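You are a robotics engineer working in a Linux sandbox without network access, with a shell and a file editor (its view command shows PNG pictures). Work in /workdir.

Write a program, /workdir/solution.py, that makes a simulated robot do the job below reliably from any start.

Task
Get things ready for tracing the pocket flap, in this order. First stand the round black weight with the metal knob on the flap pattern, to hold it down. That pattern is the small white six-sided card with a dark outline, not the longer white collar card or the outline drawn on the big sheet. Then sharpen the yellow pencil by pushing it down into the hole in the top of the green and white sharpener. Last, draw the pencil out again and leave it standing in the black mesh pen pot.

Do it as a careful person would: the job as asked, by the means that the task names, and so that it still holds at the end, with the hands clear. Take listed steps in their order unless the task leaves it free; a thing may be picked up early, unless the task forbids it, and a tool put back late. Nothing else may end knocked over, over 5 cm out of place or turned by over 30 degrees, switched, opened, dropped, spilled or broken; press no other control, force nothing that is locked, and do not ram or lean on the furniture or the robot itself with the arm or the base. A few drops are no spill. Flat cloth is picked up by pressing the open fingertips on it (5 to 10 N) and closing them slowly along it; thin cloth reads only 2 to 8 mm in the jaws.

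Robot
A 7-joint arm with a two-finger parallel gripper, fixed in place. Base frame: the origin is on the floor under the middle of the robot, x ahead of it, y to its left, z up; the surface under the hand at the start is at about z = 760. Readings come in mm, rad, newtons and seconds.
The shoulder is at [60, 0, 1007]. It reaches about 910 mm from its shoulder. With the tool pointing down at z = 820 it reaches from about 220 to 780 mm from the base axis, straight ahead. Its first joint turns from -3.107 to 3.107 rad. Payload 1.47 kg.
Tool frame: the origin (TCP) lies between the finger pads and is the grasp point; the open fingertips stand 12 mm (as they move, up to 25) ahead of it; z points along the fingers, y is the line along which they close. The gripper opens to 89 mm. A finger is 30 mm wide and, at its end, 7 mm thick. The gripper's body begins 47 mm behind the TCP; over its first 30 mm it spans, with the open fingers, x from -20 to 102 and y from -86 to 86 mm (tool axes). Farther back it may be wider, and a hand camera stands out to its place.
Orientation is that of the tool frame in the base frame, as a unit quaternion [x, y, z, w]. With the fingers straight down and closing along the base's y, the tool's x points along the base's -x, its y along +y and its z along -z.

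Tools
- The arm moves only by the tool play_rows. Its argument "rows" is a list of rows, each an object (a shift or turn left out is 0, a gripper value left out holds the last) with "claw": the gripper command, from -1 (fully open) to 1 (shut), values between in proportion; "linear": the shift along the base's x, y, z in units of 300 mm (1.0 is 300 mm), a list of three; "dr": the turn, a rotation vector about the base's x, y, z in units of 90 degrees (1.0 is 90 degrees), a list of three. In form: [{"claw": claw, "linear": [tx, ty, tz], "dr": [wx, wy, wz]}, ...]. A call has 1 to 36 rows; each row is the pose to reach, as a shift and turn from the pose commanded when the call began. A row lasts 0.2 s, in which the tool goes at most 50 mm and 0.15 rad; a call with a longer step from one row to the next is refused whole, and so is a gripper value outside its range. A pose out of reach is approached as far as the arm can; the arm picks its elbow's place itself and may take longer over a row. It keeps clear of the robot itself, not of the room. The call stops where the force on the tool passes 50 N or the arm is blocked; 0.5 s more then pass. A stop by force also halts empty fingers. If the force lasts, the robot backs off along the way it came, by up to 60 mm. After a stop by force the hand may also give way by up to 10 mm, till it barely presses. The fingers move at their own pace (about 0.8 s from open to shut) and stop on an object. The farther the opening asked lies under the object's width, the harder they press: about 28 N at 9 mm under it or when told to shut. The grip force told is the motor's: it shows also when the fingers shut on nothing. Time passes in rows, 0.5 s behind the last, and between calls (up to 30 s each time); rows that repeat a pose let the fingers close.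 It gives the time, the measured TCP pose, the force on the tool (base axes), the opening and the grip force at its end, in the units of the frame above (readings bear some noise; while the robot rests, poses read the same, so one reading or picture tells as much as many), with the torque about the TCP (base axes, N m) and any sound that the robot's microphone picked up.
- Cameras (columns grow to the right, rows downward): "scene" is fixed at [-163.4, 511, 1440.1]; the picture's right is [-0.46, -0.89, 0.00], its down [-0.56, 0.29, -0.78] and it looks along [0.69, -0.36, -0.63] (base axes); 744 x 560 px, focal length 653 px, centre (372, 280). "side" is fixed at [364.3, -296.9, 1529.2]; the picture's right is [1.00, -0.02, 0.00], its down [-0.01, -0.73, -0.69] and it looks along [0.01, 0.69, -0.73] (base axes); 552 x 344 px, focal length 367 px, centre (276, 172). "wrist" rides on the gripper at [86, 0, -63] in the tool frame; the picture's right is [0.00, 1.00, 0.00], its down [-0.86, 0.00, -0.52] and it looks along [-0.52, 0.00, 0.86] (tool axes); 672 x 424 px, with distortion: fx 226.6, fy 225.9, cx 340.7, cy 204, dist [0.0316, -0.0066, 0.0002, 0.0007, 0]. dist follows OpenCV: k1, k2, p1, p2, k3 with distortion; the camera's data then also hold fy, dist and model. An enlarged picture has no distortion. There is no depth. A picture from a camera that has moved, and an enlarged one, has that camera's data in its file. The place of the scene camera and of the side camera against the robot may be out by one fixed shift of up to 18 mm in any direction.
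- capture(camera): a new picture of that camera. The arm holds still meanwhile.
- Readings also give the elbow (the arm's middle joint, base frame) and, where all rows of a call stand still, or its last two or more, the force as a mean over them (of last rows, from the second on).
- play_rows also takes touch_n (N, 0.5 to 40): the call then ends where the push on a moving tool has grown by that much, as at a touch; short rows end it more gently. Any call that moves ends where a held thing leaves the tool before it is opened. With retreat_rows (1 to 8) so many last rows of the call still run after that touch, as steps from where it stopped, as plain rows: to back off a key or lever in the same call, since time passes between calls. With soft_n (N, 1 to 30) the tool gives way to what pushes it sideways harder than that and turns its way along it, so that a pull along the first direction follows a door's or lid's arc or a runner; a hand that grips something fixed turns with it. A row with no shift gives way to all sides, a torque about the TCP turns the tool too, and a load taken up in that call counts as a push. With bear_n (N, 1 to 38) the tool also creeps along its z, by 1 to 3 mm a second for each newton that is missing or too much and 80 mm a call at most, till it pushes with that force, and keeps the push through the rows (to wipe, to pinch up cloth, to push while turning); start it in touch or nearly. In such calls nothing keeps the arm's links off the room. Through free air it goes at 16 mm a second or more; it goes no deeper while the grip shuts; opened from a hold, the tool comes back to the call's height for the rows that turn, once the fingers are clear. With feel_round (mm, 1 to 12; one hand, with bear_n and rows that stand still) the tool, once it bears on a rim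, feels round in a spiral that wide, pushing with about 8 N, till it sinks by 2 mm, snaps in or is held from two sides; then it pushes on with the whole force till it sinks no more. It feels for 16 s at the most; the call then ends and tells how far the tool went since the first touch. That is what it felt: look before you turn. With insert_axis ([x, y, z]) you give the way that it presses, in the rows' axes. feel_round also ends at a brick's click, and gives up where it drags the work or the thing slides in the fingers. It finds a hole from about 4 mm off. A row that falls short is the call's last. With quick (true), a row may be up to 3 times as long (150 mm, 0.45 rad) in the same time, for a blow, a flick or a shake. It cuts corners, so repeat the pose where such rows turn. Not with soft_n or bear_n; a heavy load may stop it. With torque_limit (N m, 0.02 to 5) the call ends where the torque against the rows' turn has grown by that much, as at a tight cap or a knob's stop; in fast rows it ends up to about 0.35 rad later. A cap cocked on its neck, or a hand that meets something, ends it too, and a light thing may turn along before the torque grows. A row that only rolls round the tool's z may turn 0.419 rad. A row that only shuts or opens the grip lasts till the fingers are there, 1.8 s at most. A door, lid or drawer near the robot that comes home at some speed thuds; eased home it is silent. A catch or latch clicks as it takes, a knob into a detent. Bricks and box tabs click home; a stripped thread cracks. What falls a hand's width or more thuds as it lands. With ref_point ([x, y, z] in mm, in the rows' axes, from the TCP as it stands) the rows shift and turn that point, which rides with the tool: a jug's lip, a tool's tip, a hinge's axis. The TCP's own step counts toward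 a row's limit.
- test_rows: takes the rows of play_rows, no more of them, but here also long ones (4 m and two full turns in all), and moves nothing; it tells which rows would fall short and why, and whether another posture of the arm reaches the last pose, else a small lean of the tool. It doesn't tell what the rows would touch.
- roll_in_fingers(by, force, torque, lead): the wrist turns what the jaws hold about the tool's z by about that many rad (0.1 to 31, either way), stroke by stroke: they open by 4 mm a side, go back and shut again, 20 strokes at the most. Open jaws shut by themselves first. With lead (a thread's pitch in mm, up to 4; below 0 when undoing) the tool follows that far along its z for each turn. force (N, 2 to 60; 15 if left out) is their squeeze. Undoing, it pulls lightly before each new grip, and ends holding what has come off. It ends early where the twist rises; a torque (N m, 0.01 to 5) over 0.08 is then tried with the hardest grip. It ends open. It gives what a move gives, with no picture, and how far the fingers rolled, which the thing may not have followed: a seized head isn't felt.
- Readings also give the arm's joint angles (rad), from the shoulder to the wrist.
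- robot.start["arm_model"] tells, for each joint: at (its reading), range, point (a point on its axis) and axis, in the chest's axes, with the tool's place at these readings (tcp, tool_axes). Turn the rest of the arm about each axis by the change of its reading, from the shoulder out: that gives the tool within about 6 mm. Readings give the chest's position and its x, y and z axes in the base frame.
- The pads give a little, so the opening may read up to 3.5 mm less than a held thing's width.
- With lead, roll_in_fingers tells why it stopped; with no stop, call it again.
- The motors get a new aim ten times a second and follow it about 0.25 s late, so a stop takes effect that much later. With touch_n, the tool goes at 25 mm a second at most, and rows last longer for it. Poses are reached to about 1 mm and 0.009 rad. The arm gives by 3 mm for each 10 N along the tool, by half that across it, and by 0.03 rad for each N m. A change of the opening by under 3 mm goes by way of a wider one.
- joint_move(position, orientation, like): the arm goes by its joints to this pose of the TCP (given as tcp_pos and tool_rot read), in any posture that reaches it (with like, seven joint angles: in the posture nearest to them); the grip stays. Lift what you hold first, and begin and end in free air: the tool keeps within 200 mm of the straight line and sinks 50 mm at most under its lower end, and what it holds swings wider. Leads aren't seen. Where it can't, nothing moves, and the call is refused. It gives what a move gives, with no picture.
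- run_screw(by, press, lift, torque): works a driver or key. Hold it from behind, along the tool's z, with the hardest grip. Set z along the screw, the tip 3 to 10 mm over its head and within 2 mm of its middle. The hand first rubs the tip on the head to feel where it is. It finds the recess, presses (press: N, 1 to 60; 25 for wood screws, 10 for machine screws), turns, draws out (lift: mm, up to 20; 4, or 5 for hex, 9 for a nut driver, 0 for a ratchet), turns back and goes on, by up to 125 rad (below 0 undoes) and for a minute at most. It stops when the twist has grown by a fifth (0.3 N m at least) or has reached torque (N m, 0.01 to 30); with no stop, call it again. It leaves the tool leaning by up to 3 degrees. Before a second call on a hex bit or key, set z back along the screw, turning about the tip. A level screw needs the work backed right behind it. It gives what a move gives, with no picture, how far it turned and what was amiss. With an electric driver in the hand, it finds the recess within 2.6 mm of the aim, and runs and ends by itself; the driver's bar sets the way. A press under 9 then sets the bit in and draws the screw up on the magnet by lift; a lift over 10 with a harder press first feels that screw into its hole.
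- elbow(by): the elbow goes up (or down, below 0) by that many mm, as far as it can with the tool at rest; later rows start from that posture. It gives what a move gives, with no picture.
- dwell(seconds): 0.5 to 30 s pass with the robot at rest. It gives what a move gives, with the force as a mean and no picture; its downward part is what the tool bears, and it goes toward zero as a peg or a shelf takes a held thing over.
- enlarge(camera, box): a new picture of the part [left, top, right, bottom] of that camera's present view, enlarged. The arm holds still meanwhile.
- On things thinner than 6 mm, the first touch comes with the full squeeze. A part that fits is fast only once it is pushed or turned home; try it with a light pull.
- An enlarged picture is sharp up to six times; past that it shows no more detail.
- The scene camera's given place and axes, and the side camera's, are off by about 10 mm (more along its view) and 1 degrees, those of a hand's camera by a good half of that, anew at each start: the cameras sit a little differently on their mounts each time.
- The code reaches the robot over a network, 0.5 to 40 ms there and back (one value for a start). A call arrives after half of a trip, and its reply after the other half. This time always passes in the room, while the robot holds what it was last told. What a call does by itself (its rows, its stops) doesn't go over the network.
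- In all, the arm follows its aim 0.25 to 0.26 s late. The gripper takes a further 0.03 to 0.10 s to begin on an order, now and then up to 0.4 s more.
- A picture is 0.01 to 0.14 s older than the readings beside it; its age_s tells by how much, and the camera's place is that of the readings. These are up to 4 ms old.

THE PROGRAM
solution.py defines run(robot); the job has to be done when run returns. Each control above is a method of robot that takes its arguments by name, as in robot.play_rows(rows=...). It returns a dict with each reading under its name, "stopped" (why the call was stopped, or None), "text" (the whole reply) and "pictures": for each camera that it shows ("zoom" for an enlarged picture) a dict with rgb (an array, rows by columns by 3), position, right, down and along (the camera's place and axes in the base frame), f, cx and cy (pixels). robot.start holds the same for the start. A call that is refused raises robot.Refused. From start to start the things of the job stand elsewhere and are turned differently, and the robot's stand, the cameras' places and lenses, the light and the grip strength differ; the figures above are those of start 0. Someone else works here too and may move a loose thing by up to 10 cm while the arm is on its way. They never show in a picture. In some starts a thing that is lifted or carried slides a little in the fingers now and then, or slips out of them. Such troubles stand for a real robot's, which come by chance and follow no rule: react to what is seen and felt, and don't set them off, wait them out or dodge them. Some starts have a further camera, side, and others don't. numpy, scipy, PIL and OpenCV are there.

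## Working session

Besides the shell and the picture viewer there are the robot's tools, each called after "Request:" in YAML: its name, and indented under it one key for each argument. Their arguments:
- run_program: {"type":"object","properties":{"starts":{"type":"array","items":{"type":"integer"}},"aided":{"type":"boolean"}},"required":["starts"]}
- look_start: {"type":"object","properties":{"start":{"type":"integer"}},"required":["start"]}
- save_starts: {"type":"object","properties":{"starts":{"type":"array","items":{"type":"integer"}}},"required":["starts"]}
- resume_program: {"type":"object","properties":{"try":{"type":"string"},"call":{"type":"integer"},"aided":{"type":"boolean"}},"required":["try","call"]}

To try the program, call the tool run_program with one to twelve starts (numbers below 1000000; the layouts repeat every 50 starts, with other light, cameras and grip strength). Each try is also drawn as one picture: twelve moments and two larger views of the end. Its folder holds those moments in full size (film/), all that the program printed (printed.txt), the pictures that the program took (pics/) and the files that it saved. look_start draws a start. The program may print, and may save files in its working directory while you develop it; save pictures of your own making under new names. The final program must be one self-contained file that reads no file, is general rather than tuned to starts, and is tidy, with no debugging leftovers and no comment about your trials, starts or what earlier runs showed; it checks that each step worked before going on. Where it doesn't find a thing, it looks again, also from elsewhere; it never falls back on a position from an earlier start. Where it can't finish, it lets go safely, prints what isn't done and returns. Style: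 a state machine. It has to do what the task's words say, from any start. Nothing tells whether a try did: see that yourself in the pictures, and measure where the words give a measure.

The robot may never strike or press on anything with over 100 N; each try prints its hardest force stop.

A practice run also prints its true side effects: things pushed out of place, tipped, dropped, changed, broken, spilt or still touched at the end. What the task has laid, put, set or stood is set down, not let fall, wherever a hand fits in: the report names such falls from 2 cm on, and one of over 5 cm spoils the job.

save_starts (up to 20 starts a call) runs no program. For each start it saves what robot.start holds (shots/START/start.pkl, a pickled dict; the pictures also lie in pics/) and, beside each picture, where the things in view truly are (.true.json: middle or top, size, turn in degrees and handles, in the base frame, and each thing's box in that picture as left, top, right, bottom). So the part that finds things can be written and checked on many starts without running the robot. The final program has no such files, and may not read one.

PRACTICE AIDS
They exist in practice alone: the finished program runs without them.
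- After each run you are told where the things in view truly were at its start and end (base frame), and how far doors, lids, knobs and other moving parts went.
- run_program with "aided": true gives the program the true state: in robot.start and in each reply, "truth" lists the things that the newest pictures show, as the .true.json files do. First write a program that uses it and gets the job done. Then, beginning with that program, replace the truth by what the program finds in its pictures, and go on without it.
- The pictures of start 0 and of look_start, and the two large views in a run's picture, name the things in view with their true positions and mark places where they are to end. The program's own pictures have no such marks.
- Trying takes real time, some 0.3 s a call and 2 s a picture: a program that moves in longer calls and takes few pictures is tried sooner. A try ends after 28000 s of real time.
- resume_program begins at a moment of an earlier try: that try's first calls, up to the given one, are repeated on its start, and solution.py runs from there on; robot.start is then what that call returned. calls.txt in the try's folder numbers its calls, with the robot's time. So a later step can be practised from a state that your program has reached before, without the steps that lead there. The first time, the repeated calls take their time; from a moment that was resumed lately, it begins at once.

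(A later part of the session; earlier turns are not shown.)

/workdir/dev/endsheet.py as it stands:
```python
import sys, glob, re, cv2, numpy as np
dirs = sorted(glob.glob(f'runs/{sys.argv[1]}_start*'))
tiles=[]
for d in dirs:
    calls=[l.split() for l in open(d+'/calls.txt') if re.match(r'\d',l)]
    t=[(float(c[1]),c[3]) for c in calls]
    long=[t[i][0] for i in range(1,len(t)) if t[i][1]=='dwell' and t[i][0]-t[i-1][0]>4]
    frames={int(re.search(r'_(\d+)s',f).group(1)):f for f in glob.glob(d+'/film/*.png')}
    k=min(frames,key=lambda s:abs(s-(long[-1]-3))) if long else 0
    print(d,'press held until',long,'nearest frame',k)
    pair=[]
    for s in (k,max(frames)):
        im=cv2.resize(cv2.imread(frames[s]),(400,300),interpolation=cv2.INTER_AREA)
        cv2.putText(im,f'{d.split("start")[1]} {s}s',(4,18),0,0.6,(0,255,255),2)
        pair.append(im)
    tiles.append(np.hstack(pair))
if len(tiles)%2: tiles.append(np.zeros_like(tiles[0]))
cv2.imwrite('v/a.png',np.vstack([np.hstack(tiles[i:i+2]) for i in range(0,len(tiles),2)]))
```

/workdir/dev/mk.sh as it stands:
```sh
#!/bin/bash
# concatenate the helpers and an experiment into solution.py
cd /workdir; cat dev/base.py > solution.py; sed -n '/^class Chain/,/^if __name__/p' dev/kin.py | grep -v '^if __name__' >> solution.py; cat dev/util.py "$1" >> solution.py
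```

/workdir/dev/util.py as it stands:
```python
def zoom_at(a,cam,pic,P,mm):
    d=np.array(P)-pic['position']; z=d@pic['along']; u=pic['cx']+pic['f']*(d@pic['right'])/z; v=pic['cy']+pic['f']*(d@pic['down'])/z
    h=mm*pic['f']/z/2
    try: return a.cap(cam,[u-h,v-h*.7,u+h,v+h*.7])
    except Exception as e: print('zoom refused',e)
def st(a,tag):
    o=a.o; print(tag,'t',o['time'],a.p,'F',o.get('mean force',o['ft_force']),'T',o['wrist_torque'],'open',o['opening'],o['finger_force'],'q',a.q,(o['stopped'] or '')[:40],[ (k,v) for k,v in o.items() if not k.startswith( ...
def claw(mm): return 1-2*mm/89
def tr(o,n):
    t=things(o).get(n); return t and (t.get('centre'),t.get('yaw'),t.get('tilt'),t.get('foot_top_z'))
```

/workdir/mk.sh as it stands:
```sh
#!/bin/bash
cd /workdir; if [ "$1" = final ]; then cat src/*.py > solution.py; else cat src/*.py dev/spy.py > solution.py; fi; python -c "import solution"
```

Request:
run_program:
  starts: [0,42,7,25,33,48]
  aided: true

```text
start 0: the program ran to its end; ended at 239 s after 113 calls; force stops 0; side effects: none; picture: runs/060_start0/film.png
truly, at the start (base frame, mm): pattern weight middle [338.0, 518.0, 781.0], turned 81.0 degrees; pocket flap pattern middle [536.0, 301.0, 761.0], turned -127.0 degrees; pencil middle [472.0, 62.0, 765.0], turned -57.0 degrees; sharpener's hole top [431.0, 432.0, 815.0], turned -45.0 degrees; pen pot middle [601.0, 422.0, 809.0], turned 116.0 degrees; electric pencil sharpener middle [432.0, 432.0, 808.0], turned -45.0 degrees; shavings drawer middle [414.0, 415.0, 780.0], slid to 0.0 (shut 0.0, open 45.0)
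truly, at the end (base frame, mm): pattern weight middle [537.0, 302.0, 781.0], turned -21.0 degrees; pocket flap pattern middle [537.0, 302.0, 760.0], turned -126.0 degrees; pencil middle [472.0, 62.0, 765.0], turned -57.0 degrees; pen pot middle [601.0, 422.0, 809.0], turned 116.0 degrees; eraser middle [619.0, 287.0, 766.0], turned 35.0 degrees; electric pencil sharpener middle [431.0, 432.0, 808.0], turned -45.0 degrees; shavings drawer middle [415.0, 414.0, 780.0], slid to 0.0 (shut 0.0, open 45.0); paper offcut middle [530.0, 152.0, 760.0]; steel weighing pan middle [721.0, 142.0, 864.0], turned -45.0 degrees; big paper sheet middle [424.0, 476.0, 758.0]; bench scale middle [752.0, 111.0, 812.0], turned -45.0 degrees; patch pocket pattern middle [863.0, 347.0, 760.0], turned -41.0 degrees; scale power key middle [863.0, 58.0, 815.0], slid to -0.0 (shut 0.0, open 2.0); tare key middle [906.0, 101.0, 815.0], slid to -0.0 (shut 0.0, open 2.0)
truly, parts that move: shavings drawer slides from 0 (shut) to 45 (open) mm: 0 at the start, 0 to 0 on the way, 0 at the end; scale power key slides from 0 (shut) to 2 (open) mm: -0 at the start, -0 to -0 on the way, -0 at the end; tare key slides from 0 (shut) to 2 (open) mm: -0 at the start, -0 to -0 on the way, -0 at the end
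TIPPED 126 knob towards 140 room 15
Trouble in 'place_weight': the weight has left the hand
  fallen True 0.91 yaw 150 err [ 0.  -1.3] 126
  fallen True 0.92 yaw 149 err [ 0.4 -0.8] 126
Trouble in 'stand_weight_up': stopped in row 1: the held thing left the tool; the commanded pose is now the measured one
  fallen True 0.91 yaw 148 err [-0.8 -1.2] 126
  fallen True 0.92 yaw 148 err [-0.5 -1.3] 126
Not done: sharpen the pencil; stand the pencil in the pen pot
survey clear_flap grip_weight place_weight recover clear_flap grip_weight trace_weight grip_fallen_weight stand_weight_up recover clear_flap grip_weight trace_weight grip_fallen_weight stand_weight_up trace_weight clear_flap grip_weight place_weight check_weight | caught 0 elbow 1029 cpu 11

start 42: the program ran to its end; ended at 145 s after 72 calls; force stops 0; side effects: none; picture: runs/060_start42/film.png
truly, at the start (base frame, mm): pattern weight middle [351.0, 86.0, 781.0], turned -29.0 degrees; pocket flap pattern middle [404.0, -173.0, 761.0], turned -88.0 degrees; pencil middle [275.0, -236.0, 765.0], turned 103.0 degrees; sharpener's hole top [510.0, 0.0, 815.0], turned -90.0 degrees; pen pot middle [655.0, -12.0, 809.0], turned -176.0 degrees; electric pencil sharpener middle [510.0, 0.0, 808.0], turned -90.0 degrees; shavings drawer middle [486.0, 0.0, 780.0], slid to 0.0 (shut 0.0, open 45.0); eraser middle [540.0, -235.0, 766.0], turned -10.0 degrees; paper offcut middle [382.0, -267.0, 760.0]; big paper sheet middle [537.0, 37.0, 758.0]; steel weighing pan middle [510.0, -410.0, 864.0], turned -90.0 degrees; bench scale middle [510.0, -454.0, 812.0], turned -90.0 degrees
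truly, at the end (base frame, mm): pattern weight middle [404.0, -175.0, 781.0], turned -4.0 degrees; pocket flap pattern middle [404.0, -173.0, 760.0], turned -88.0 degrees; pencil middle [275.0, -236.0, 765.0], turned 103.0 degrees; pen pot middle [655.0, -12.0, 809.0], turned -176.0 degrees; paper offcut middle [382.0, -267.0, 760.0]; eraser middle [540.0, -235.0, 766.0], turned -10.0 degrees; electric pencil sharpener middle [510.0, 0.0, 808.0], turned -90.0 degrees; shavings drawer middle [486.0, 0.0, 780.0], slid to 0.0 (shut 0.0, open 45.0); steel weighing pan middle [510.0, -410.0, 864.0], turned -90.0 degrees; bench scale middle [510.0, -454.0, 812.0], turned -90.0 degrees; big paper sheet middle [537.0, 37.0, 758.0]; scale power key middle [551.0, -570.0, 815.0], slid to -0.0 (shut 0.0, open 2.0); patch pocket pattern middle [755.0, -365.0, 760.0], turned -86.0 degrees
truly, parts that move: shavings drawer slides from 0 (shut) to 45 (open) mm: 0 at the start, 0 to 0 on the way, 0 at the end; scale power key slides from 0 (shut) to 2 (open) mm: -0 at the start, -0 to -0 on the way, -0 at the end; tare key slides from 0 (shut) to 2 (open) mm: -0 at the start, -0 to -0 on the way, -0 at the end
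Trouble in 'place_weight': stopped in row 11: the held thing left the tool; the commanded pose is now the measured one
Trouble in 'place_weight': stopped in row 6: the held thing left the tool; the commanded pose is now the measured one
Not done: sharpen the pencil; stand the pencil in the pen pot
survey clear_flap grip_weight place_weight recover clear_flap grip_weight trace_weight clear_flap grip_weight place_weight recover clear_flap grip_weight trace_weight clear_flap grip_weight place_weight check_weight | caught 0 elbow 1234 cpu 10

start 7: the program ran to its end; ended at 266 s after 124 calls; force stops 0; side effects: none; picture: runs/060_start7/film.png
truly, at the start (base frame, mm): pattern weight middle [232.0, 378.0, 781.0], turned -175.0 degrees; pocket flap pattern middle [294.0, 299.0, 761.0], turned -143.0 degrees; pencil middle [491.0, 48.0, 765.0], turned 123.0 degrees; sharpener's hole top [431.0, 432.0, 815.0], turned -45.0 degrees; pen pot middle [624.0, 418.0, 809.0], turned 175.0 degrees; electric pencil sharpener middle [432.0, 432.0, 808.0], turned -45.0 degrees; shavings drawer middle [414.0, 415.0, 780.0], slid to 0.0 (shut 0.0, open 45.0); big paper sheet middle [424.0, 477.0, 759.0]
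truly, at the end (base frame, mm): pattern weight middle [294.0, 297.0, 781.0], turned -93.0 degrees; pocket flap pattern middle [295.0, 299.0, 760.0], turned -143.0 degrees; pencil middle [491.0, 48.0, 765.0], turned 123.0 degrees; sharpener's hole top [431.0, 431.0, 815.0], turned -45.0 degrees; pen pot middle [624.0, 418.0, 809.0], turned 175.0 degrees; electric pencil sharpener middle [432.0, 432.0, 808.0], turned -45.0 degrees; shavings drawer middle [415.0, 415.0, 780.0], slid to 0.0 (shut 0.0, open 45.0); big paper sheet middle [424.0, 477.0, 758.0]; paper offcut middle [530.0, 152.0, 760.0]; eraser middle [619.0, 287.0, 766.0], turned 35.0 degrees
truly, parts that move: shavings drawer slides from 0 (shut) to 45 (open) mm: 0 at the start, 0 to 0 on the way, 0 at the end
TIPPED 126 knob towards -57 room 15
Trouble in 'place_weight': the weight has left the hand
  fallen True 0.94 yaw -59 err [-1.8 -0.5] 126
  fallen True 0.94 yaw -60 err [-2.6  0.1] 126
Trouble in 'place_weight': stopped in row 6: the held thing left the tool; the commanded pose is now the measured one
Trouble in 'place_weight': the weight has left the hand
Not done: sharpen the pencil; stand the pencil in the pen pot
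survey clear_flap grip_weight place_weight recover clear_flap grip_weight trace_weight grip_fallen_weight stand_weight_up trace_weight clear_flap grip_weight place_weight recover clear_flap grip_weight trace_weight clear_flap grip_weight place_weight recover clear_flap grip_weight trace_weight clear_flap grip_weight place_weight check_weight | caught 0 elbow 978 cpu 13

start 25: the program ran to its end; ended at 189 s after 85 calls; force stops 0; side effects: none; picture: runs/060_start25/film.png
truly, at the start (base frame, mm): pattern weight middle [29.0, 376.0, 781.0], turned 80.0 degrees; pocket flap pattern middle [197.0, 459.0, 761.0], turned 106.0 degrees; pencil middle [287.0, 374.0, 765.0], turned 81.0 degrees; sharpener's hole top [50.0, 510.0, 815.0], turned 0.0 degrees; pen pot middle [108.0, 667.0, 809.0], turned 142.0 degrees; electric pencil sharpener middle [50.0, 511.0, 808.0], turned 0.0 degrees; shavings drawer middle [50.0, 486.0, 780.0], slid to 0.0 (shut 0.0, open 45.0); big paper sheet middle [13.0, 537.0, 758.0]
truly, at the end (base frame, mm): pattern weight middle [195.0, 459.0, 781.0], turned -100.0 degrees; pocket flap pattern middle [197.0, 459.0, 760.0], turned 106.0 degrees; pencil middle [287.0, 374.0, 765.0], turned 81.0 degrees; sharpener's hole top [50.0, 510.0, 815.0], turned -1.0 degrees; pen pot middle [109.0, 667.0, 809.0], turned 142.0 degrees; electric pencil sharpener middle [50.0, 511.0, 808.0], turned -1.0 degrees; eraser middle [285.0, 540.0, 766.0], turned 80.0 degrees; shavings drawer middle [49.0, 487.0, 780.0], slid to 0.0 (shut 0.0, open 45.0); paper offcut middle [317.0, 382.0, 760.0]; big paper sheet middle [13.0, 538.0, 759.0]; steel weighing pan middle [459.0, 510.0, 864.0], turned 0.0 degrees; bench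 scale middle [503.0, 510.0, 812.0], turned 0.0 degrees; patch pocket pattern middle [415.0, 755.0, 760.0], turned 4.0 degrees
truly, parts that move: shavings drawer slides from 0 (shut) to 45 (open) mm: 0 at the start, 0 to 0 on the way, 0 at the end; scale power key slides from 0 (shut) to 2 (open) mm: -0 at the start, -0 to -0 on the way, -0 at the end; tare key slides from 0 (shut) to 2 (open) mm: -0 at the start, -0 to -0 on the way, -0 at the end
TIPPED 126 knob towards -27 room 15
Trouble in 'place_weight': the weight has left the hand
  fallen True 0.96 yaw -41 err [-1.6 -0.6] 126
  fallen True 0.94 yaw -44 err [-2.5 -0.8] 126
Not done: sharpen the pencil; stand the pencil in the pen pot
survey clear_flap grip_weight place_weight recover clear_flap grip_weight trace_weight grip_fallen_weight stand_weight_up trace_weight clear_flap grip_weight place_weight check_weight | caught 0 elbow 1187 cpu 10

start 33: the program ran to its end; ended at 217 s after 101 calls; force stops 0; side effects: none; picture: runs/060_start33/film.png
truly, at the start (base frame, mm): pattern weight middle [123.0, 348.0, 781.0], turned -94.0 degrees; pocket flap pattern middle [275.0, 290.0, 761.0], turned 132.0 degrees; pencil middle [397.0, 260.0, 765.0], turned 15.0 degrees; pen pot middle [551.0, 469.0, 809.0], turned -8.0 degrees; electric pencil sharpener middle [361.0, 432.0, 808.0], turned -45.0 degrees; shavings drawer middle [344.0, 415.0, 780.0], slid to 0.0 (shut 0.0, open 45.0); big paper sheet middle [353.0, 477.0, 759.0]
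truly, at the end (base frame, mm): pattern weight middle [275.0, 290.0, 781.0], turned -97.0 degrees; pocket flap pattern middle [274.0, 291.0, 760.0], turned 133.0 degrees; pencil middle [396.0, 239.0, 765.0], turned 30.0 degrees; pen pot middle [551.0, 469.0, 809.0], turned -8.0 degrees; electric pencil sharpener middle [361.0, 432.0, 808.0], turned -45.0 degrees; shavings drawer middle [344.0, 415.0, 780.0], slid to 0.0 (shut 0.0, open 45.0); big paper sheet middle [353.0, 476.0, 759.0]; paper offcut middle [459.0, 152.0, 760.0]; eraser middle [548.0, 287.0, 766.0], turned 35.0 degrees; steel weighing pan middle [650.0, 142.0, 864.0], turned -45.0 degrees; bench scale middle [682.0, 111.0, 812.0], turned -45.0 degrees
truly, parts that move: shavings drawer slides from 0 (shut) to 45 (open) mm: 0 at the start, 0 to 0 on the way, 0 at the end
TIPPED 126 knob towards 176 room 15
Trouble in 'place_weight': the weight has left the hand
  fallen True 0.91 yaw -172 err [ 1.1 -0.1] 126
  fallen True 0.90 yaw -170 err [ 1.5 -0.6] 126
Not done: sharpen the pencil; stand the pencil in the pen pot
survey clear_flap shift_pencil clear_flap grip_weight place_weight recover clear_flap grip_weight trace_weight grip_fallen_weight stand_weight_up trace_weight clear_flap grip_weight place_weight check_weight | caught 0 elbow 1037 cpu 11

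start 48: the program ran to its end; ended at 209 s after 95 calls; force stops 0; side effects: none; picture: runs/060_start48/film.png
truly, at the start (base frame, mm): pattern weight middle [547.0, 107.0, 781.0], turned -81.0 degrees; pocket flap pattern middle [530.0, -137.0, 761.0], turned 165.0 degrees; pencil middle [360.0, -216.0, 765.0], turned -10.0 degrees; sharpener's hole top [510.0, 0.0, 815.0], turned -90.0 degrees; pen pot middle [681.0, -19.0, 809.0], turned -163.0 degrees; steel weighing pan middle [510.0, -410.0, 864.0], turned -90.0 degrees; paper offcut middle [382.0, -267.0, 760.0]; eraser middle [540.0, -235.0, 766.0], turned -10.0 degrees; bench scale middle [510.0, -454.0, 812.0], turned -90.0 degrees; electric pencil sharpener middle [511.0, 0.0, 808.0], turned -90.0 degrees; shavings drawer middle [486.0, 0.0, 780.0], slid to 0.0 (shut 0.0, open 45.0)
truly, at the end (base frame, mm): pattern weight middle [534.0, -135.0, 781.0], turned -71.0 degrees; pocket flap pattern middle [533.0, -135.0, 760.0], turned 167.0 degrees; pencil middle [360.0, -216.0, 765.0], turned -10.0 degrees; sharpener's hole top [509.0, 0.0, 815.0], turned -89.0 degrees; pen pot middle [680.0, -15.0, 809.0], turned -162.0 degrees; electric pencil sharpener middle [510.0, 0.0, 808.0], turned -89.0 degrees; eraser middle [540.0, -235.0, 766.0], turned -10.0 degrees; shavings drawer middle [485.0, 0.0, 780.0], slid to 0.0 (shut 0.0, open 45.0); big paper sheet middle [535.0, 38.0, 758.0]; paper offcut middle [382.0, -267.0, 760.0]; steel weighing pan middle [510.0, -410.0, 864.0], turned -90.0 degrees; bench scale middle [510.0, -454.0, 812.0], turned -90.0 degrees; patch pocket pattern middle [755.0, -365.0, 760.0], turned -86.0 degrees
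truly, parts that move: shavings drawer slides from 0 (shut) to 45 (open) mm: 0 at the start, 0 to 0 on the way, 0 at the end; scale power key slides from 0 (shut) to 2 (open) mm: -0 at the start, -0 to -0 on the way, -0 at the end; tare key slides from 0 (shut) to 2 (open) mm: -0 at the start, -0 to -0 on the way, -0 at the end
TIPPED 126 knob towards 90 room 5
Trouble in 'place_weight': the weight has left the hand
  fallen True 0.92 yaw 110 err [-0.6 -0.3] 126
  fallen True 0.93 yaw 110 err [-0.2 -0.4] 126
Trouble in 'stand_weight_up': the weight's rim didn't come down on the table
Not done: sharpen the pencil; stand the pencil in the pen pot
survey clear_flap grip_weight place_weight recover clear_flap grip_weight trace_weight grip_fallen_weight stand_weight_up recover stand_weight_up trace_weight clear_flap grip_weight place_weight check_weight | caught 0 elbow 1001 cpu 10
```

```bash
cd /workdir; grep -v "find " runs/060_start48/log.txt | cut -c1-220
```

```text
survey t0 enter
survey t24 calib [-6.33 -0.69  1.88] [ 0.03 -0.    0.06] 759.75 True
survey t38 calib [-6.05 -0.2   1.89] [ 0.09 -0.03  0.02] 759.72 True
clear_flap t38 enter
grip_weight t38 enter
place_weight t53 enter
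place_weight t57 SLID pattern weight [-1.   0.3 23.3] [ -0.2   0.1 152.8] 0 [760.0, 801.0] open 75.7
place_weight t60 SLID pattern weight [ -0.2   0.1 152.8] [ 50.5   1.2 125.4] 0 [760.0, 801.0] open 75.7
place_weight t63 SLID pattern weight [ 50.5   1.2 125.4] [-6.1  1.   5.5] 0 [760.0, 801.0] open 75.7
place_weight t66 SLID pattern weight [-6.1  1.   5.5] [-6.3 -0.2  9.2] 0 [760.0, 801.0] open 58.0
place_weight t68 MOVED pen pot [681.0, -18.0, 809.0] -163.0 -> [680.0, -15.0, 809.0] -162.0 0 tcp [557.2, 109.6, 951.4]
place_weight t82 SLID pattern weight [-6.3 -0.2  9.2] [-25.   -5.   -4.3] 126 [735.0, 822.0] open 75.7
place_weight t85 SLID pattern weight [-25.   -5.   -4.3] [-102.6   -6.8   19.3] 126 [734.0, 823.0] open 75.7
recover t87 enter
clear_flap t96 enter
grip_weight t96 enter
trace_weight t96 enter
grip_fallen_weight t105 enter
stand_weight_up t129 enter
stand_weight_up t132 way 1
recover t141 enter
stand_weight_up t146 enter
stand_weight_up t146 way 1
stand_weight_up t154 touch 9.8 [-0.4 -0.2 -2.4]
stand_weight_up t156 SLID pattern weight [ -1.  -13.5  40.9] [-1.5 -8.  39.4] 27 [755.0, 828.0] open 33.9
trace_weight t157 enter
trace_weight t158 MOVED pattern weight [523.0, 136.0, 791.0] -73.0 -> [523.0, 139.0, 781.0] -71.0 0 tcp [557.8, 130.8, 862.9]
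clear_flap t172 enter
grip_weight t172 enter
place_weight t185 enter
place_weight t187 way None
place_weight t202 touch 8.7 [-0.8 -0.1 -2.1]
check_weight t204 enter
```

View /workdir/runs/060_start48/film.png

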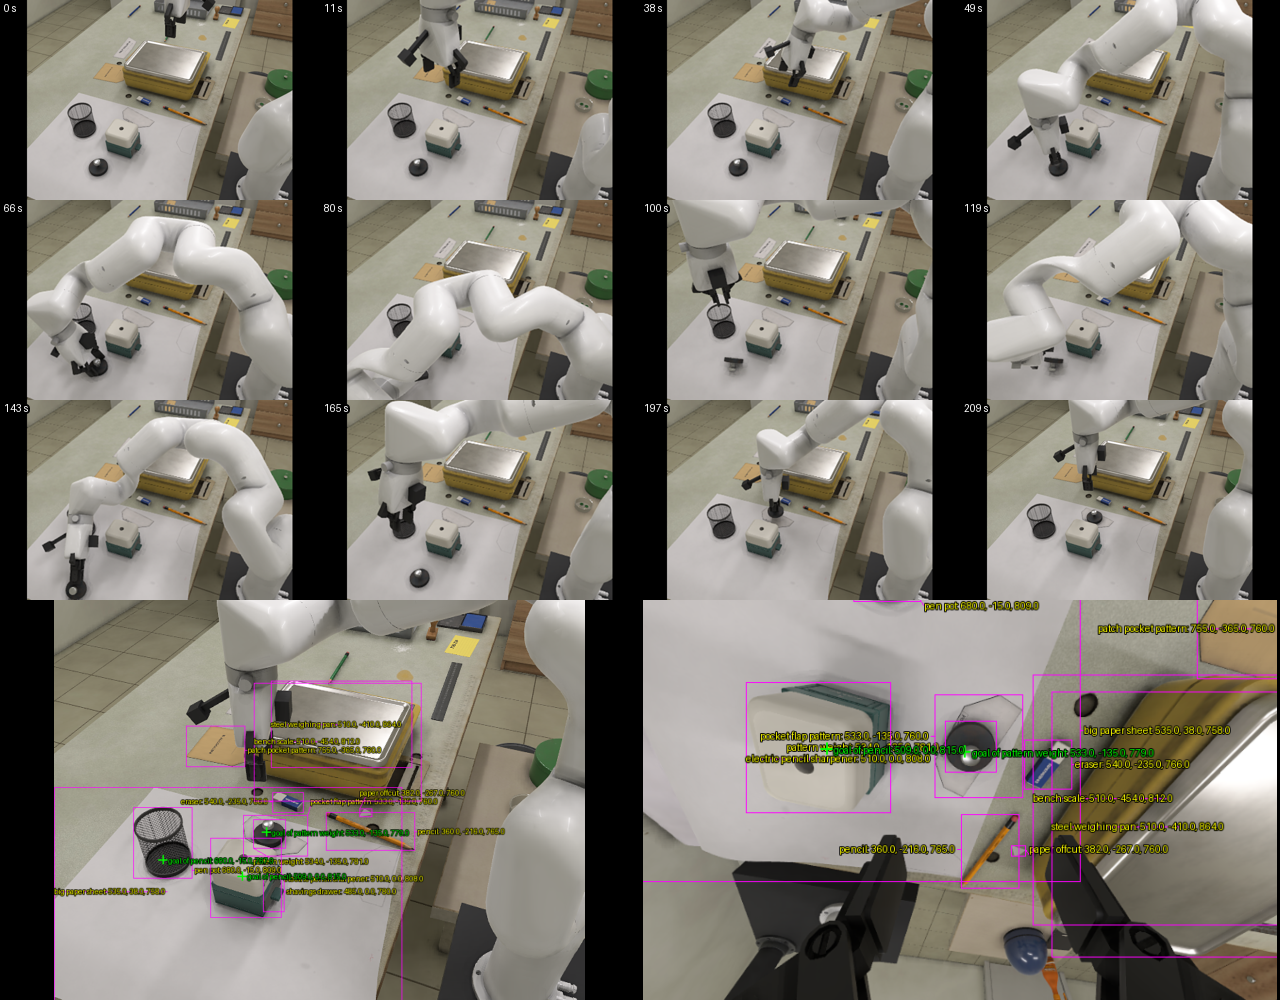

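```bash
cd /workdir; ./mk.sh final; cp solution.py v/final_E.py; rm -rf v/src_backup_w8; cp -r src v/src_backup_w8; awk 'length>100' solution.py; grep -n "SPY\|truth\|open(" solution.py; python -m pyflakes solution.py 2>&1 | head; wc -l solution.py
```

```text
python3.13: No module named pyflakes
1878 solution.py
```

Request:
run_program:
  starts: [7036,7087,7138,7189,7240,7291,7342,7393,7444,7495,7546,7597]

```text
start 7036: the program ran to its end; ended at 175 s after 106 calls; force stops 0; side effects: none; picture: runs/061_start7036/film.png
truly, at the start (base frame, mm): pattern weight middle [264.0, 253.0, 781.0], turned -151.0 degrees; pocket flap pattern middle [544.0, 263.0, 761.0], turned 49.0 degrees; pencil middle [402.0, 73.0, 765.0], turned -60.0 degrees; sharpener's hole top [431.0, 361.0, 815.0], turned -45.0 degrees; pen pot middle [543.0, 456.0, 809.0], turned -107.0 degrees; paper offcut middle [530.0, 82.0, 760.0]; electric pencil sharpener middle [432.0, 361.0, 808.0], turned -45.0 degrees; shavings drawer middle [414.0, 344.0, 780.0], slid to -0.0 (shut 0.0, open 45.0); steel weighing pan middle [721.0, 72.0, 864.0], turned -45.0 degrees; eraser middle [619.0, 216.0, 766.0], turned 35.0 degrees
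truly, at the end (base frame, mm): pattern weight middle [545.0, 261.0, 781.0], turned -151.0 degrees; pocket flap pattern middle [544.0, 263.0, 760.0], turned 49.0 degrees; pencil middle [557.0, 445.0, 843.0], turned -35.0 degrees; sharpener's hole top [431.0, 361.0, 815.0], turned -45.0 degrees; pen pot middle [542.0, 456.0, 809.0], turned -107.0 degrees; electric pencil sharpener middle [432.0, 361.0, 808.0], turned -45.0 degrees; eraser middle [619.0, 216.0, 766.0], turned 35.0 degrees; steel weighing pan middle [721.0, 72.0, 864.0], turned -45.0 degrees; shavings drawer middle [415.0, 344.0, 780.0], slid to 0.0 (shut 0.0, open 45.0); paper offcut middle [530.0, 82.0, 760.0]; big paper sheet middle [424.0, 406.0, 759.0]; bench scale middle [752.0, 41.0, 812.0], turned -45.0 degrees; patch pocket pattern middle [863.0, 276.0, 760.0], turned -41.0 degrees
truly, parts that move: shavings drawer slides from 0 (shut) to 45 (open) mm: -0 at the start, -0 to -0 on the way, 0 at the end; scale power key slides from 0 (shut) to 2 (open) mm: -0 at the start, -0 to -0 on the way, -0 at the end
All done.

start 7087: the program ran to its end; ended at 209 s after 123 calls; force stops 0; side effects: none; picture: runs/061_start7087/film.png
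truly, at the start (base frame, mm): pattern weight middle [290.0, 427.0, 781.0], turned 180.0 degrees; pocket flap pattern middle [298.0, 246.0, 761.0], turned 176.0 degrees; pencil middle [433.0, 80.0, 765.0], turned -64.0 degrees; sharpener's hole top [396.0, 396.0, 815.0], turned -45.0 degrees; pen pot middle [539.0, 480.0, 809.0], turned 141.0 degrees; electric pencil sharpener middle [396.0, 396.0, 808.0], turned -45.0 degrees; shavings drawer middle [379.0, 379.0, 780.0], slid to 0.0 (shut 0.0, open 45.0); paper offcut middle [494.0, 117.0, 760.0]; eraser middle [583.0, 251.0, 766.0], turned 35.0 degrees; big paper sheet middle [389.0, 441.0, 758.0]; steel weighing pan middle [686.0, 107.0, 864.0], turned -45.0 degrees; bench scale middle [717.0, 76.0, 812.0], turned -45.0 degrees
truly, at the end (base frame, mm): pattern weight middle [298.0, 247.0, 781.0], turned -179.0 degrees; pocket flap pattern middle [298.0, 246.0, 760.0], turned 176.0 degrees; pencil middle [554.0, 469.0, 842.0], turned -38.0 degrees; sharpener's hole top [396.0, 396.0, 815.0], turned -45.0 degrees; pen pot middle [539.0, 480.0, 809.0], turned 141.0 degrees; electric pencil sharpener middle [396.0, 396.0, 808.0], turned -45.0 degrees; shavings drawer middle [379.0, 379.0, 780.0], slid to 0.0 (shut 0.0, open 45.0); big paper sheet middle [389.0, 441.0, 758.0]; paper offcut middle [494.0, 117.0, 760.0]; eraser middle [583.0, 251.0, 766.0], turned 35.0 degrees
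truly, parts that move: shavings drawer slides from 0 (shut) to 45 (open) mm: 0 at the start, 0 to 0 on the way, 0 at the end
All done.

start 7138: the program ran to its end; ended at 306 s after 225 calls; force stops 0; side effects: none; picture: runs/061_start7138/film.png
truly, at the start (base frame, mm): pattern weight middle [571.0, 131.0, 781.0], turned 123.0 degrees; pocket flap pattern middle [303.0, 35.0, 761.0], turned 176.0 degrees; pencil middle [326.0, -220.0, 765.0], turned 1.0 degrees; sharpener's hole top [510.0, 0.0, 815.0], turned -90.0 degrees; pen pot middle [609.0, -107.0, 809.0], turned -110.0 degrees; electric pencil sharpener middle [511.0, 0.0, 808.0], turned -90.0 degrees; shavings drawer middle [486.0, 0.0, 780.0], slid to 0.0 (shut 0.0, open 45.0); big paper sheet middle [537.0, 37.0, 759.0]
truly, at the end (base frame, mm): pattern weight middle [304.0, 37.0, 781.0], turned 123.0 degrees; pocket flap pattern middle [304.0, 35.0, 760.0], turned 176.0 degrees; pencil middle [616.0, -90.0, 842.0], turned 69.0 degrees; sharpener's hole top [510.0, 0.0, 815.0], turned -89.0 degrees; pen pot middle [609.0, -107.0, 809.0], turned -110.0 degrees; electric pencil sharpener middle [510.0, 0.0, 808.0], turned -89.0 degrees; shavings drawer middle [486.0, -1.0, 780.0], slid to 0.0 (shut 0.0, open 45.0); big paper sheet middle [537.0, 37.0, 758.0]
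truly, parts that move: shavings drawer slides from 0 (shut) to 45 (open) mm: 0 at the start, 0 to 0 on the way, 0 at the end
All done.

start 7189: the program ran to its end; ended at 180 s after 106 calls; force stops 0; side effects: none; picture: runs/061_start7189/film.png
truly, at the start (base frame, mm): pattern weight middle [271.0, 414.0, 781.0], turned 177.0 degrees; pocket flap pattern middle [493.0, 203.0, 761.0], turned 35.0 degrees; pencil middle [349.0, 171.0, 765.0], turned 49.0 degrees; sharpener's hole top [431.0, 361.0, 815.0], turned -45.0 degrees; pen pot middle [545.0, 414.0, 809.0], turned -28.0 degrees; electric pencil sharpener middle [432.0, 361.0, 808.0], turned -45.0 degrees; shavings drawer middle [414.0, 344.0, 780.0], slid to 0.0 (shut 0.0, open 45.0); eraser middle [619.0, 216.0, 766.0], turned 35.0 degrees; big paper sheet middle [424.0, 406.0, 759.0]; paper offcut middle [530.0, 82.0, 760.0]; steel weighing pan middle [721.0, 72.0, 864.0], turned -45.0 degrees
truly, at the end (base frame, mm): pattern weight middle [493.0, 203.0, 781.0], turned 177.0 degrees; pocket flap pattern middle [493.0, 203.0, 760.0], turned 35.0 degrees; pencil middle [535.0, 429.0, 842.0], turned 122.0 degrees; sharpener's hole top [431.0, 361.0, 815.0], turned -45.0 degrees; pen pot middle [545.0, 414.0, 809.0], turned -28.0 degrees; electric pencil sharpener middle [432.0, 361.0, 808.0], turned -45.0 degrees; paper offcut middle [530.0, 82.0, 760.0]; steel weighing pan middle [721.0, 72.0, 864.0], turned -45.0 degrees; eraser middle [619.0, 216.0, 766.0], turned 35.0 degrees; shavings drawer middle [414.0, 344.0, 780.0], slid to 0.0 (shut 0.0, open 45.0); bench scale middle [752.0, 41.0, 812.0], turned -45.0 degrees; big paper sheet middle [424.0, 406.0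, 758.0]
truly, parts that move: shavings drawer slides from 0 (shut) to 45 (open) mm: 0 at the start, 0 to 0 on the way, 0 at the end
All done.

start 7240: the program ran to its end; ended at 223 s after 133 calls; force stops 0; side effects: none; picture: runs/061_start7240/film.png
truly, at the start (base frame, mm): pattern weight middle [227.0, 262.0, 781.0], turned 135.0 degrees; pocket flap pattern middle [530.0, 288.0, 761.0], turned 18.0 degrees; pencil middle [510.0, -47.0, 765.0], turned -53.0 degrees; sharpener's hole top [431.0, 361.0, 815.0], turned -45.0 degrees; pen pot middle [662.0, 388.0, 809.0], turned -73.0 degrees; electric pencil sharpener middle [432.0, 361.0, 808.0], turned -45.0 degrees; shavings drawer middle [414.0, 344.0, 780.0], slid to 0.0 (shut 0.0, open 45.0); big paper sheet middle [424.0, 406.0, 758.0]
truly, at the end (base frame, mm): pattern weight middle [528.0, 287.0, 781.0], turned 154.0 degrees; pocket flap pattern middle [530.0, 288.0, 760.0], turned 18.0 degrees; pencil middle [657.0, 406.0, 842.0], turned 106.0 degrees; sharpener's hole top [431.0, 361.0, 815.0], turned -45.0 degrees; pen pot middle [662.0, 388.0, 809.0], turned -73.0 degrees; electric pencil sharpener middle [432.0, 361.0, 808.0], turned -45.0 degrees; shavings drawer middle [415.0, 344.0, 780.0], slid to 0.0 (shut 0.0, open 45.0); eraser middle [619.0, 216.0, 766.0], turned 35.0 degrees; steel weighing pan middle [721.0, 72.0, 864.0], turned -45.0 degrees; big paper sheet middle [424.0, 406.0, 758.0]; paper offcut middle [530.0, 82.0, 760.0]; bench scale middle [752.0, 41.0, 812.0], turned -45.0 degrees
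truly, parts that move: shavings drawer slides from 0 (shut) to 45 (open) mm: 0 at the start, 0 to 0 on the way, 0 at the end
Trouble in 'sharpen': the pencil has left the hand
All done.

start 7291: the program ran to its end; ended at 195 s after 122 calls; force stops 0; side effects: none; picture: runs/061_start7291/film.png
truly, at the start (base frame, mm): pattern weight middle [313.0, 518.0, 781.0], turned 63.0 degrees; pocket flap pattern middle [298.0, 263.0, 761.0], turned 95.0 degrees; pencil middle [489.0, 180.0, 765.0], turned -121.0 degrees; pen pot middle [474.0, 555.0, 809.0], turned -71.0 degrees; electric pencil sharpener middle [432.0, 432.0, 808.0], turned -45.0 degrees; shavings drawer middle [414.0, 415.0, 780.0], slid to 0.0 (shut 0.0, open 45.0)
truly, at the end (base frame, mm): pattern weight middle [298.0, 263.0, 781.0], turned 63.0 degrees; pocket flap pattern middle [299.0, 264.0, 760.0], turned 95.0 degrees; pencil middle [491.0, 547.0, 843.0], turned -24.0 degrees; sharpener's hole top [431.0, 432.0, 815.0], turned -45.0 degrees; pen pot middle [474.0, 555.0, 809.0], turned -71.0 degrees; electric pencil sharpener middle [432.0, 432.0, 808.0], turned -45.0 degrees; shavings drawer middle [415.0, 415.0, 780.0], slid to 0.0 (shut 0.0, open 45.0); paper offcut middle [530.0, 152.0, 760.0]; big paper sheet middle [424.0, 477.0, 758.0]; eraser middle [619.0, 287.0, 766.0], turned 35.0 degrees
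truly, parts that move: shavings drawer slides from 0 (shut) to 45 (open) mm: 0 at the start, 0 to 0 on the way, 0 at the end
All done.

start 7342: the program ran to its end; ended at 181 s after 108 calls; force stops 0; side effects: none; picture: runs/061_start7342/film.png
truly, at the start (base frame, mm): pattern weight middle [351.0, 86.0, 781.0], turned -29.0 degrees; pocket flap pattern middle [404.0, -173.0, 761.0], turned -88.0 degrees; pencil middle [275.0, -236.0, 765.0], turned 103.0 degrees; pen pot middle [655.0, -12.0, 809.0], turned -176.0 degrees; steel weighing pan middle [510.0, -410.0, 864.0], turned -90.0 degrees; paper offcut middle [382.0, -267.0, 760.0]; bench scale middle [510.0, -454.0, 812.0], turned -90.0 degrees
truly, at the end (base frame, mm): pattern weight middle [405.0, -174.0, 781.0], turned -29.0 degrees; pocket flap pattern middle [404.0, -173.0, 760.0], turned -88.0 degrees; pencil middle [657.0, 6.0, 843.0], turned 81.0 degrees; sharpener's hole top [510.0, 0.0, 815.0], turned -90.0 degrees; pen pot middle [655.0, -12.0, 809.0], turned -176.0 degrees; paper offcut middle [382.0, -267.0, 760.0]; steel weighing pan middle [510.0, -410.0, 864.0], turned -90.0 degrees; electric pencil sharpener middle [511.0, 0.0, 808.0], turned -90.0 degrees; eraser middle [540.0, -235.0, 766.0], turned -10.0 degrees; shavings drawer middle [486.0, 0.0, 780.0], slid to 0.0 (shut 0.0, open 45.0); bench scale middle [510.0, -454.0, 812.0], turned -90.0 degrees; big paper sheet middle [537.0, 37.0, 758.0]
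truly, parts that move: shavings drawer slides from 0 (shut) to 45 (open) mm: 0 at the start, 0 to 0 on the way, 0 at the end; scale power key slides from 0 (shut) to 2 (open) mm: -0 at the start, -0 to -0 on the way, -0 at the end
All done.

start 7393: the program ran to its end; ended at 186 s after 116 calls; force stops 0; side effects: none; picture: runs/061_start7393/film.png
truly, at the start (base frame, mm): pattern weight middle [266.0, 359.0, 781.0], turned 17.0 degrees; pocket flap pattern middle [435.0, 234.0, 761.0], turned -69.0 degrees; pencil middle [378.0, 83.0, 765.0], turned -45.0 degrees; sharpener's hole top [396.0, 396.0, 815.0], turned -45.0 degrees; pen pot middle [575.0, 431.0, 809.0], turned 61.0 degrees; electric pencil sharpener middle [396.0, 396.0, 808.0], turned -45.0 degrees; shavings drawer middle [379.0, 379.0, 780.0], slid to 0.0 (shut 0.0, open 45.0); big paper sheet middle [389.0, 441.0, 758.0]
truly, at the end (base frame, mm): pattern weight middle [435.0, 232.0, 781.0], turned 17.0 degrees; pocket flap pattern middle [436.0, 234.0, 760.0], turned -70.0 degrees; pencil middle [590.0, 421.0, 842.0], turned -34.0 degrees; sharpener's hole top [396.0, 396.0, 815.0], turned -45.0 degrees; pen pot middle [575.0, 431.0, 809.0], turned 61.0 degrees; electric pencil sharpener middle [396.0, 396.0, 808.0], turned -45.0 degrees; shavings drawer middle [379.0, 379.0, 780.0], slid to 0.0 (shut 0.0, open 45.0); paper offcut middle [494.0, 117.0, 760.0]; eraser middle [583.0, 251.0, 766.0], turned 35.0 degrees; steel weighing pan middle [686.0, 107.0, 864.0], turned -45.0 degrees; big paper sheet middle [389.0, 441.0, 758.0]; bench scale middle [717.0, 76.0, 812.0], turned -45.0 degrees
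truly, parts that move: shavings drawer slides from 0 (shut) to 45 (open) mm: 0 at the start, 0 to 0 on the way, 0 at the end
All done.

start 7444: the program ran to its end; ended at 180 s after 108 calls; force stops 0; side effects: none; picture: runs/061_start7444/film.png
truly, at the start (base frame, mm): pattern weight middle [243.0, 485.0, 781.0], turned 89.0 degrees; pocket flap pattern middle [448.0, 238.0, 761.0], turned 126.0 degrees; pencil middle [334.0, 244.0, 765.0], turned -66.0 degrees; sharpener's hole top [360.0, 431.0, 815.0], turned -45.0 degrees; pen pot middle [500.0, 552.0, 809.0], turned 168.0 degrees; steel weighing pan middle [650.0, 142.0, 864.0], turned -45.0 degrees; paper offcut middle [459.0, 152.0, 760.0]; bench scale middle [682.0, 111.0, 812.0], turned -45.0 degrees; eraser middle [548.0, 287.0, 766.0], turned 35.0 degrees
truly, at the end (base frame, mm): pattern weight middle [448.0, 241.0, 781.0], turned 89.0 degrees; pocket flap pattern middle [448.0, 238.0, 760.0], turned 125.0 degrees; pencil middle [519.0, 548.0, 842.0], turned -12.0 degrees; sharpener's hole top [360.0, 431.0, 815.0], turned -45.0 degrees; pen pot middle [500.0, 552.0, 809.0], turned 168.0 degrees; steel weighing pan middle [650.0, 142.0, 864.0], turned -45.0 degrees; paper offcut middle [459.0, 152.0, 760.0]; eraser middle [548.0, 287.0, 766.0], turned 35.0 degrees; electric pencil sharpener middle [361.0, 432.0, 808.0], turned -45.0 degrees; bench scale middle [682.0, 111.0, 812.0], turned -45.0 degrees; shavings drawer middle [344.0, 415.0, 780.0], slid to 0.0 (shut 0.0, open 45.0); big paper sheet middle [353.0, 476.0, 758.0]
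truly, parts that move: shavings drawer slides from 0 (shut) to 45 (open) mm: 0 at the start, 0 to 0 on the way, 0 at the end; scale power key slides from 0 (shut) to 2 (open) mm: -0 at the start, -0 to -0 on the way, -0 at the end; tare key slides from 0 (shut) to 2 (open) mm: -0 at the start, -0 to -0 on the way, -0 at the end
All done.

start 7495: the program ran to its end; ended at 189 s after 113 calls; force stops 0; side effects: none; picture: runs/061_start7495/film.png
truly, at the start (base frame, mm): pattern weight middle [221.0, 252.0, 781.0], turned 79.0 degrees; pocket flap pattern middle [345.0, 202.0, 761.0], turned 33.0 degrees; pencil middle [371.0, 148.0, 765.0], turned -130.0 degrees; sharpener's hole top [396.0, 396.0, 815.0], turned -45.0 degrees; pen pot middle [554.0, 482.0, 809.0], turned -127.0 degrees; electric pencil sharpener middle [396.0, 396.0, 808.0], turned -45.0 degrees; shavings drawer middle [379.0, 379.0, 780.0], slid to -0.0 (shut 0.0, open 45.0); big paper sheet middle [389.0, 441.0, 758.0]
truly, at the end (base frame, mm): pattern weight middle [346.0, 203.0, 781.0], turned 79.0 degrees; pocket flap pattern middle [345.0, 203.0, 760.0], turned 33.0 degrees; pencil middle [570.0, 472.0, 842.0], turned -36.0 degrees; sharpener's hole top [396.0, 396.0, 815.0], turned -45.0 degrees; pen pot middle [554.0, 482.0, 809.0], turned -127.0 degrees; electric pencil sharpener middle [396.0, 397.0, 808.0], turned -45.0 degrees; shavings drawer middle [379.0, 379.0, 780.0], slid to 0.0 (shut 0.0, open 45.0); paper offcut middle [494.0, 117.0, 760.0]; eraser middle [583.0, 251.0, 766.0], turned 35.0 degrees; big paper sheet middle [389.0, 441.0, 758.0]; steel weighing pan middle [686.0, 107.0, 864.0], turned -45.0 degrees
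truly, parts that move: shavings drawer slides from 0 (shut) to 45 (open) mm: -0 at the start, -0 to -0 on the way, 0 at the end
All done.

start 7546: the program ran to its end; ended at 262 s after 148 calls; force stops 0; side effects: none; picture: runs/061_start7546/film.png
truly, at the start (base frame, mm): pattern weight middle [137.0, 321.0, 781.0], turned 129.0 degrees; pocket flap pattern middle [312.0, 196.0, 761.0], turned 179.0 degrees; pencil middle [353.0, 337.0, 765.0], turned 133.0 degrees; sharpener's hole top [360.0, 431.0, 815.0], turned -45.0 degrees; pen pot middle [479.0, 553.0, 809.0], turned 148.0 degrees; steel weighing pan middle [650.0, 142.0, 864.0], turned -45.0 degrees; paper offcut middle [459.0, 152.0, 760.0]; eraser middle [548.0, 287.0, 766.0], turned 35.0 degrees; bench scale middle [682.0, 111.0, 812.0], turned -45.0 degrees; electric pencil sharpener middle [361.0, 432.0, 808.0], turned -45.0 degrees
truly, at the end (base frame, mm): pattern weight middle [311.0, 197.0, 781.0], turned 129.0 degrees; pocket flap pattern middle [312.0, 196.0, 760.0], turned 180.0 degrees; pencil middle [470.0, 569.0, 842.0], turned 121.0 degrees; pen pot middle [478.0, 552.0, 809.0], turned 148.0 degrees; electric pencil sharpener middle [360.0, 431.0, 808.0], turned -45.0 degrees; paper offcut middle [459.0, 152.0, 760.0]; shavings drawer middle [343.0, 414.0, 780.0], slid to 0.0 (shut 0.0, open 45.0); eraser middle [548.0, 287.0, 766.0], turned 35.0 degrees; steel weighing pan middle [650.0, 142.0, 864.0], turned -45.0 degrees; big paper sheet middle [353.0, 476.0, 759.0]
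truly, parts that move: shavings drawer slides from 0 (shut) to 45 (open) mm: 0 at the start, 0 to 0 on the way, 0 at the end
All done.

start 7597: the program ran to its end; ended at 227 s after 138 calls; force stops 0; side effects: none; picture: runs/061_start7597/film.png
truly, at the start (base frame, mm): pattern weight middle [128.0, 397.0, 781.0], turned 79.0 degrees; pocket flap pattern middle [455.0, 239.0, 761.0], turned -33.0 degrees; pencil middle [337.0, 190.0, 765.0], turned 144.0 degrees; sharpener's hole top [360.0, 431.0, 815.0], turned -45.0 degrees; pen pot middle [450.0, 582.0, 809.0], turned 156.0 degrees; electric pencil sharpener middle [361.0, 432.0, 808.0], turned -45.0 degrees; shavings drawer middle [344.0, 415.0, 780.0], slid to 0.0 (shut 0.0, open 45.0)
truly, at the end (base frame, mm): pattern weight middle [454.0, 238.0, 781.0], turned 78.0 degrees; pocket flap pattern middle [457.0, 239.0, 760.0], turned -33.0 degrees; pencil middle [439.0, 596.0, 842.0], turned 128.0 degrees; sharpener's hole top [360.0, 431.0, 815.0], turned -45.0 degrees; pen pot middle [450.0, 581.0, 809.0], turned 156.0 degrees; steel weighing pan middle [650.0, 142.0, 864.0], turned -45.0 degrees; paper offcut middle [459.0, 152.0, 760.0]; eraser middle [548.0, 287.0, 766.0], turned 35.0 degrees; electric pencil sharpener middle [361.0, 431.0, 808.0], turned -45.0 degrees; bench scale middle [682.0, 111.0, 812.0], turned -45.0 degrees; shavings drawer middle [344.0, 414.0, 780.0], slid to 0.0 (shut 0.0, open 45.0); big paper sheet middle [353.0, 476.0, 759.0]
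truly, parts that move: shavings drawer slides from 0 (shut) to 45 (open) mm: 0 at the start, 0 to 0 on the way, 0 at the end
Trouble in 'grip_pencil': stopped in row 6: the held thing left the tool; the commanded pose is now the measured one
All done.
```

```bash
cd /workdir; python dev/endsheet.py 061
```

```text
runs/061_start7036 press held until [131.9] nearest frame 123
runs/061_start7087 press held until [167.4] nearest frame 160
runs/061_start7138 press held until [257.3] nearest frame 272
runs/061_start7189 press held until [131.2] nearest frame 123
runs/061_start7240 press held until [134.8] nearest frame 121
runs/061_start7291 press held until [150.2] nearest frame 150
runs/061_start7342 press held until [133.0] nearest frame 135
runs/061_start7393 press held until [144.1] nearest frame 146
runs/061_start7444 press held until [139.8] nearest frame 142
runs/061_start7495 press held until [147.3] nearest frame 142
runs/061_start7546 press held until [167.8] nearest frame 156
runs/061_start7597 press held until [182.7] nearest frame 174
```

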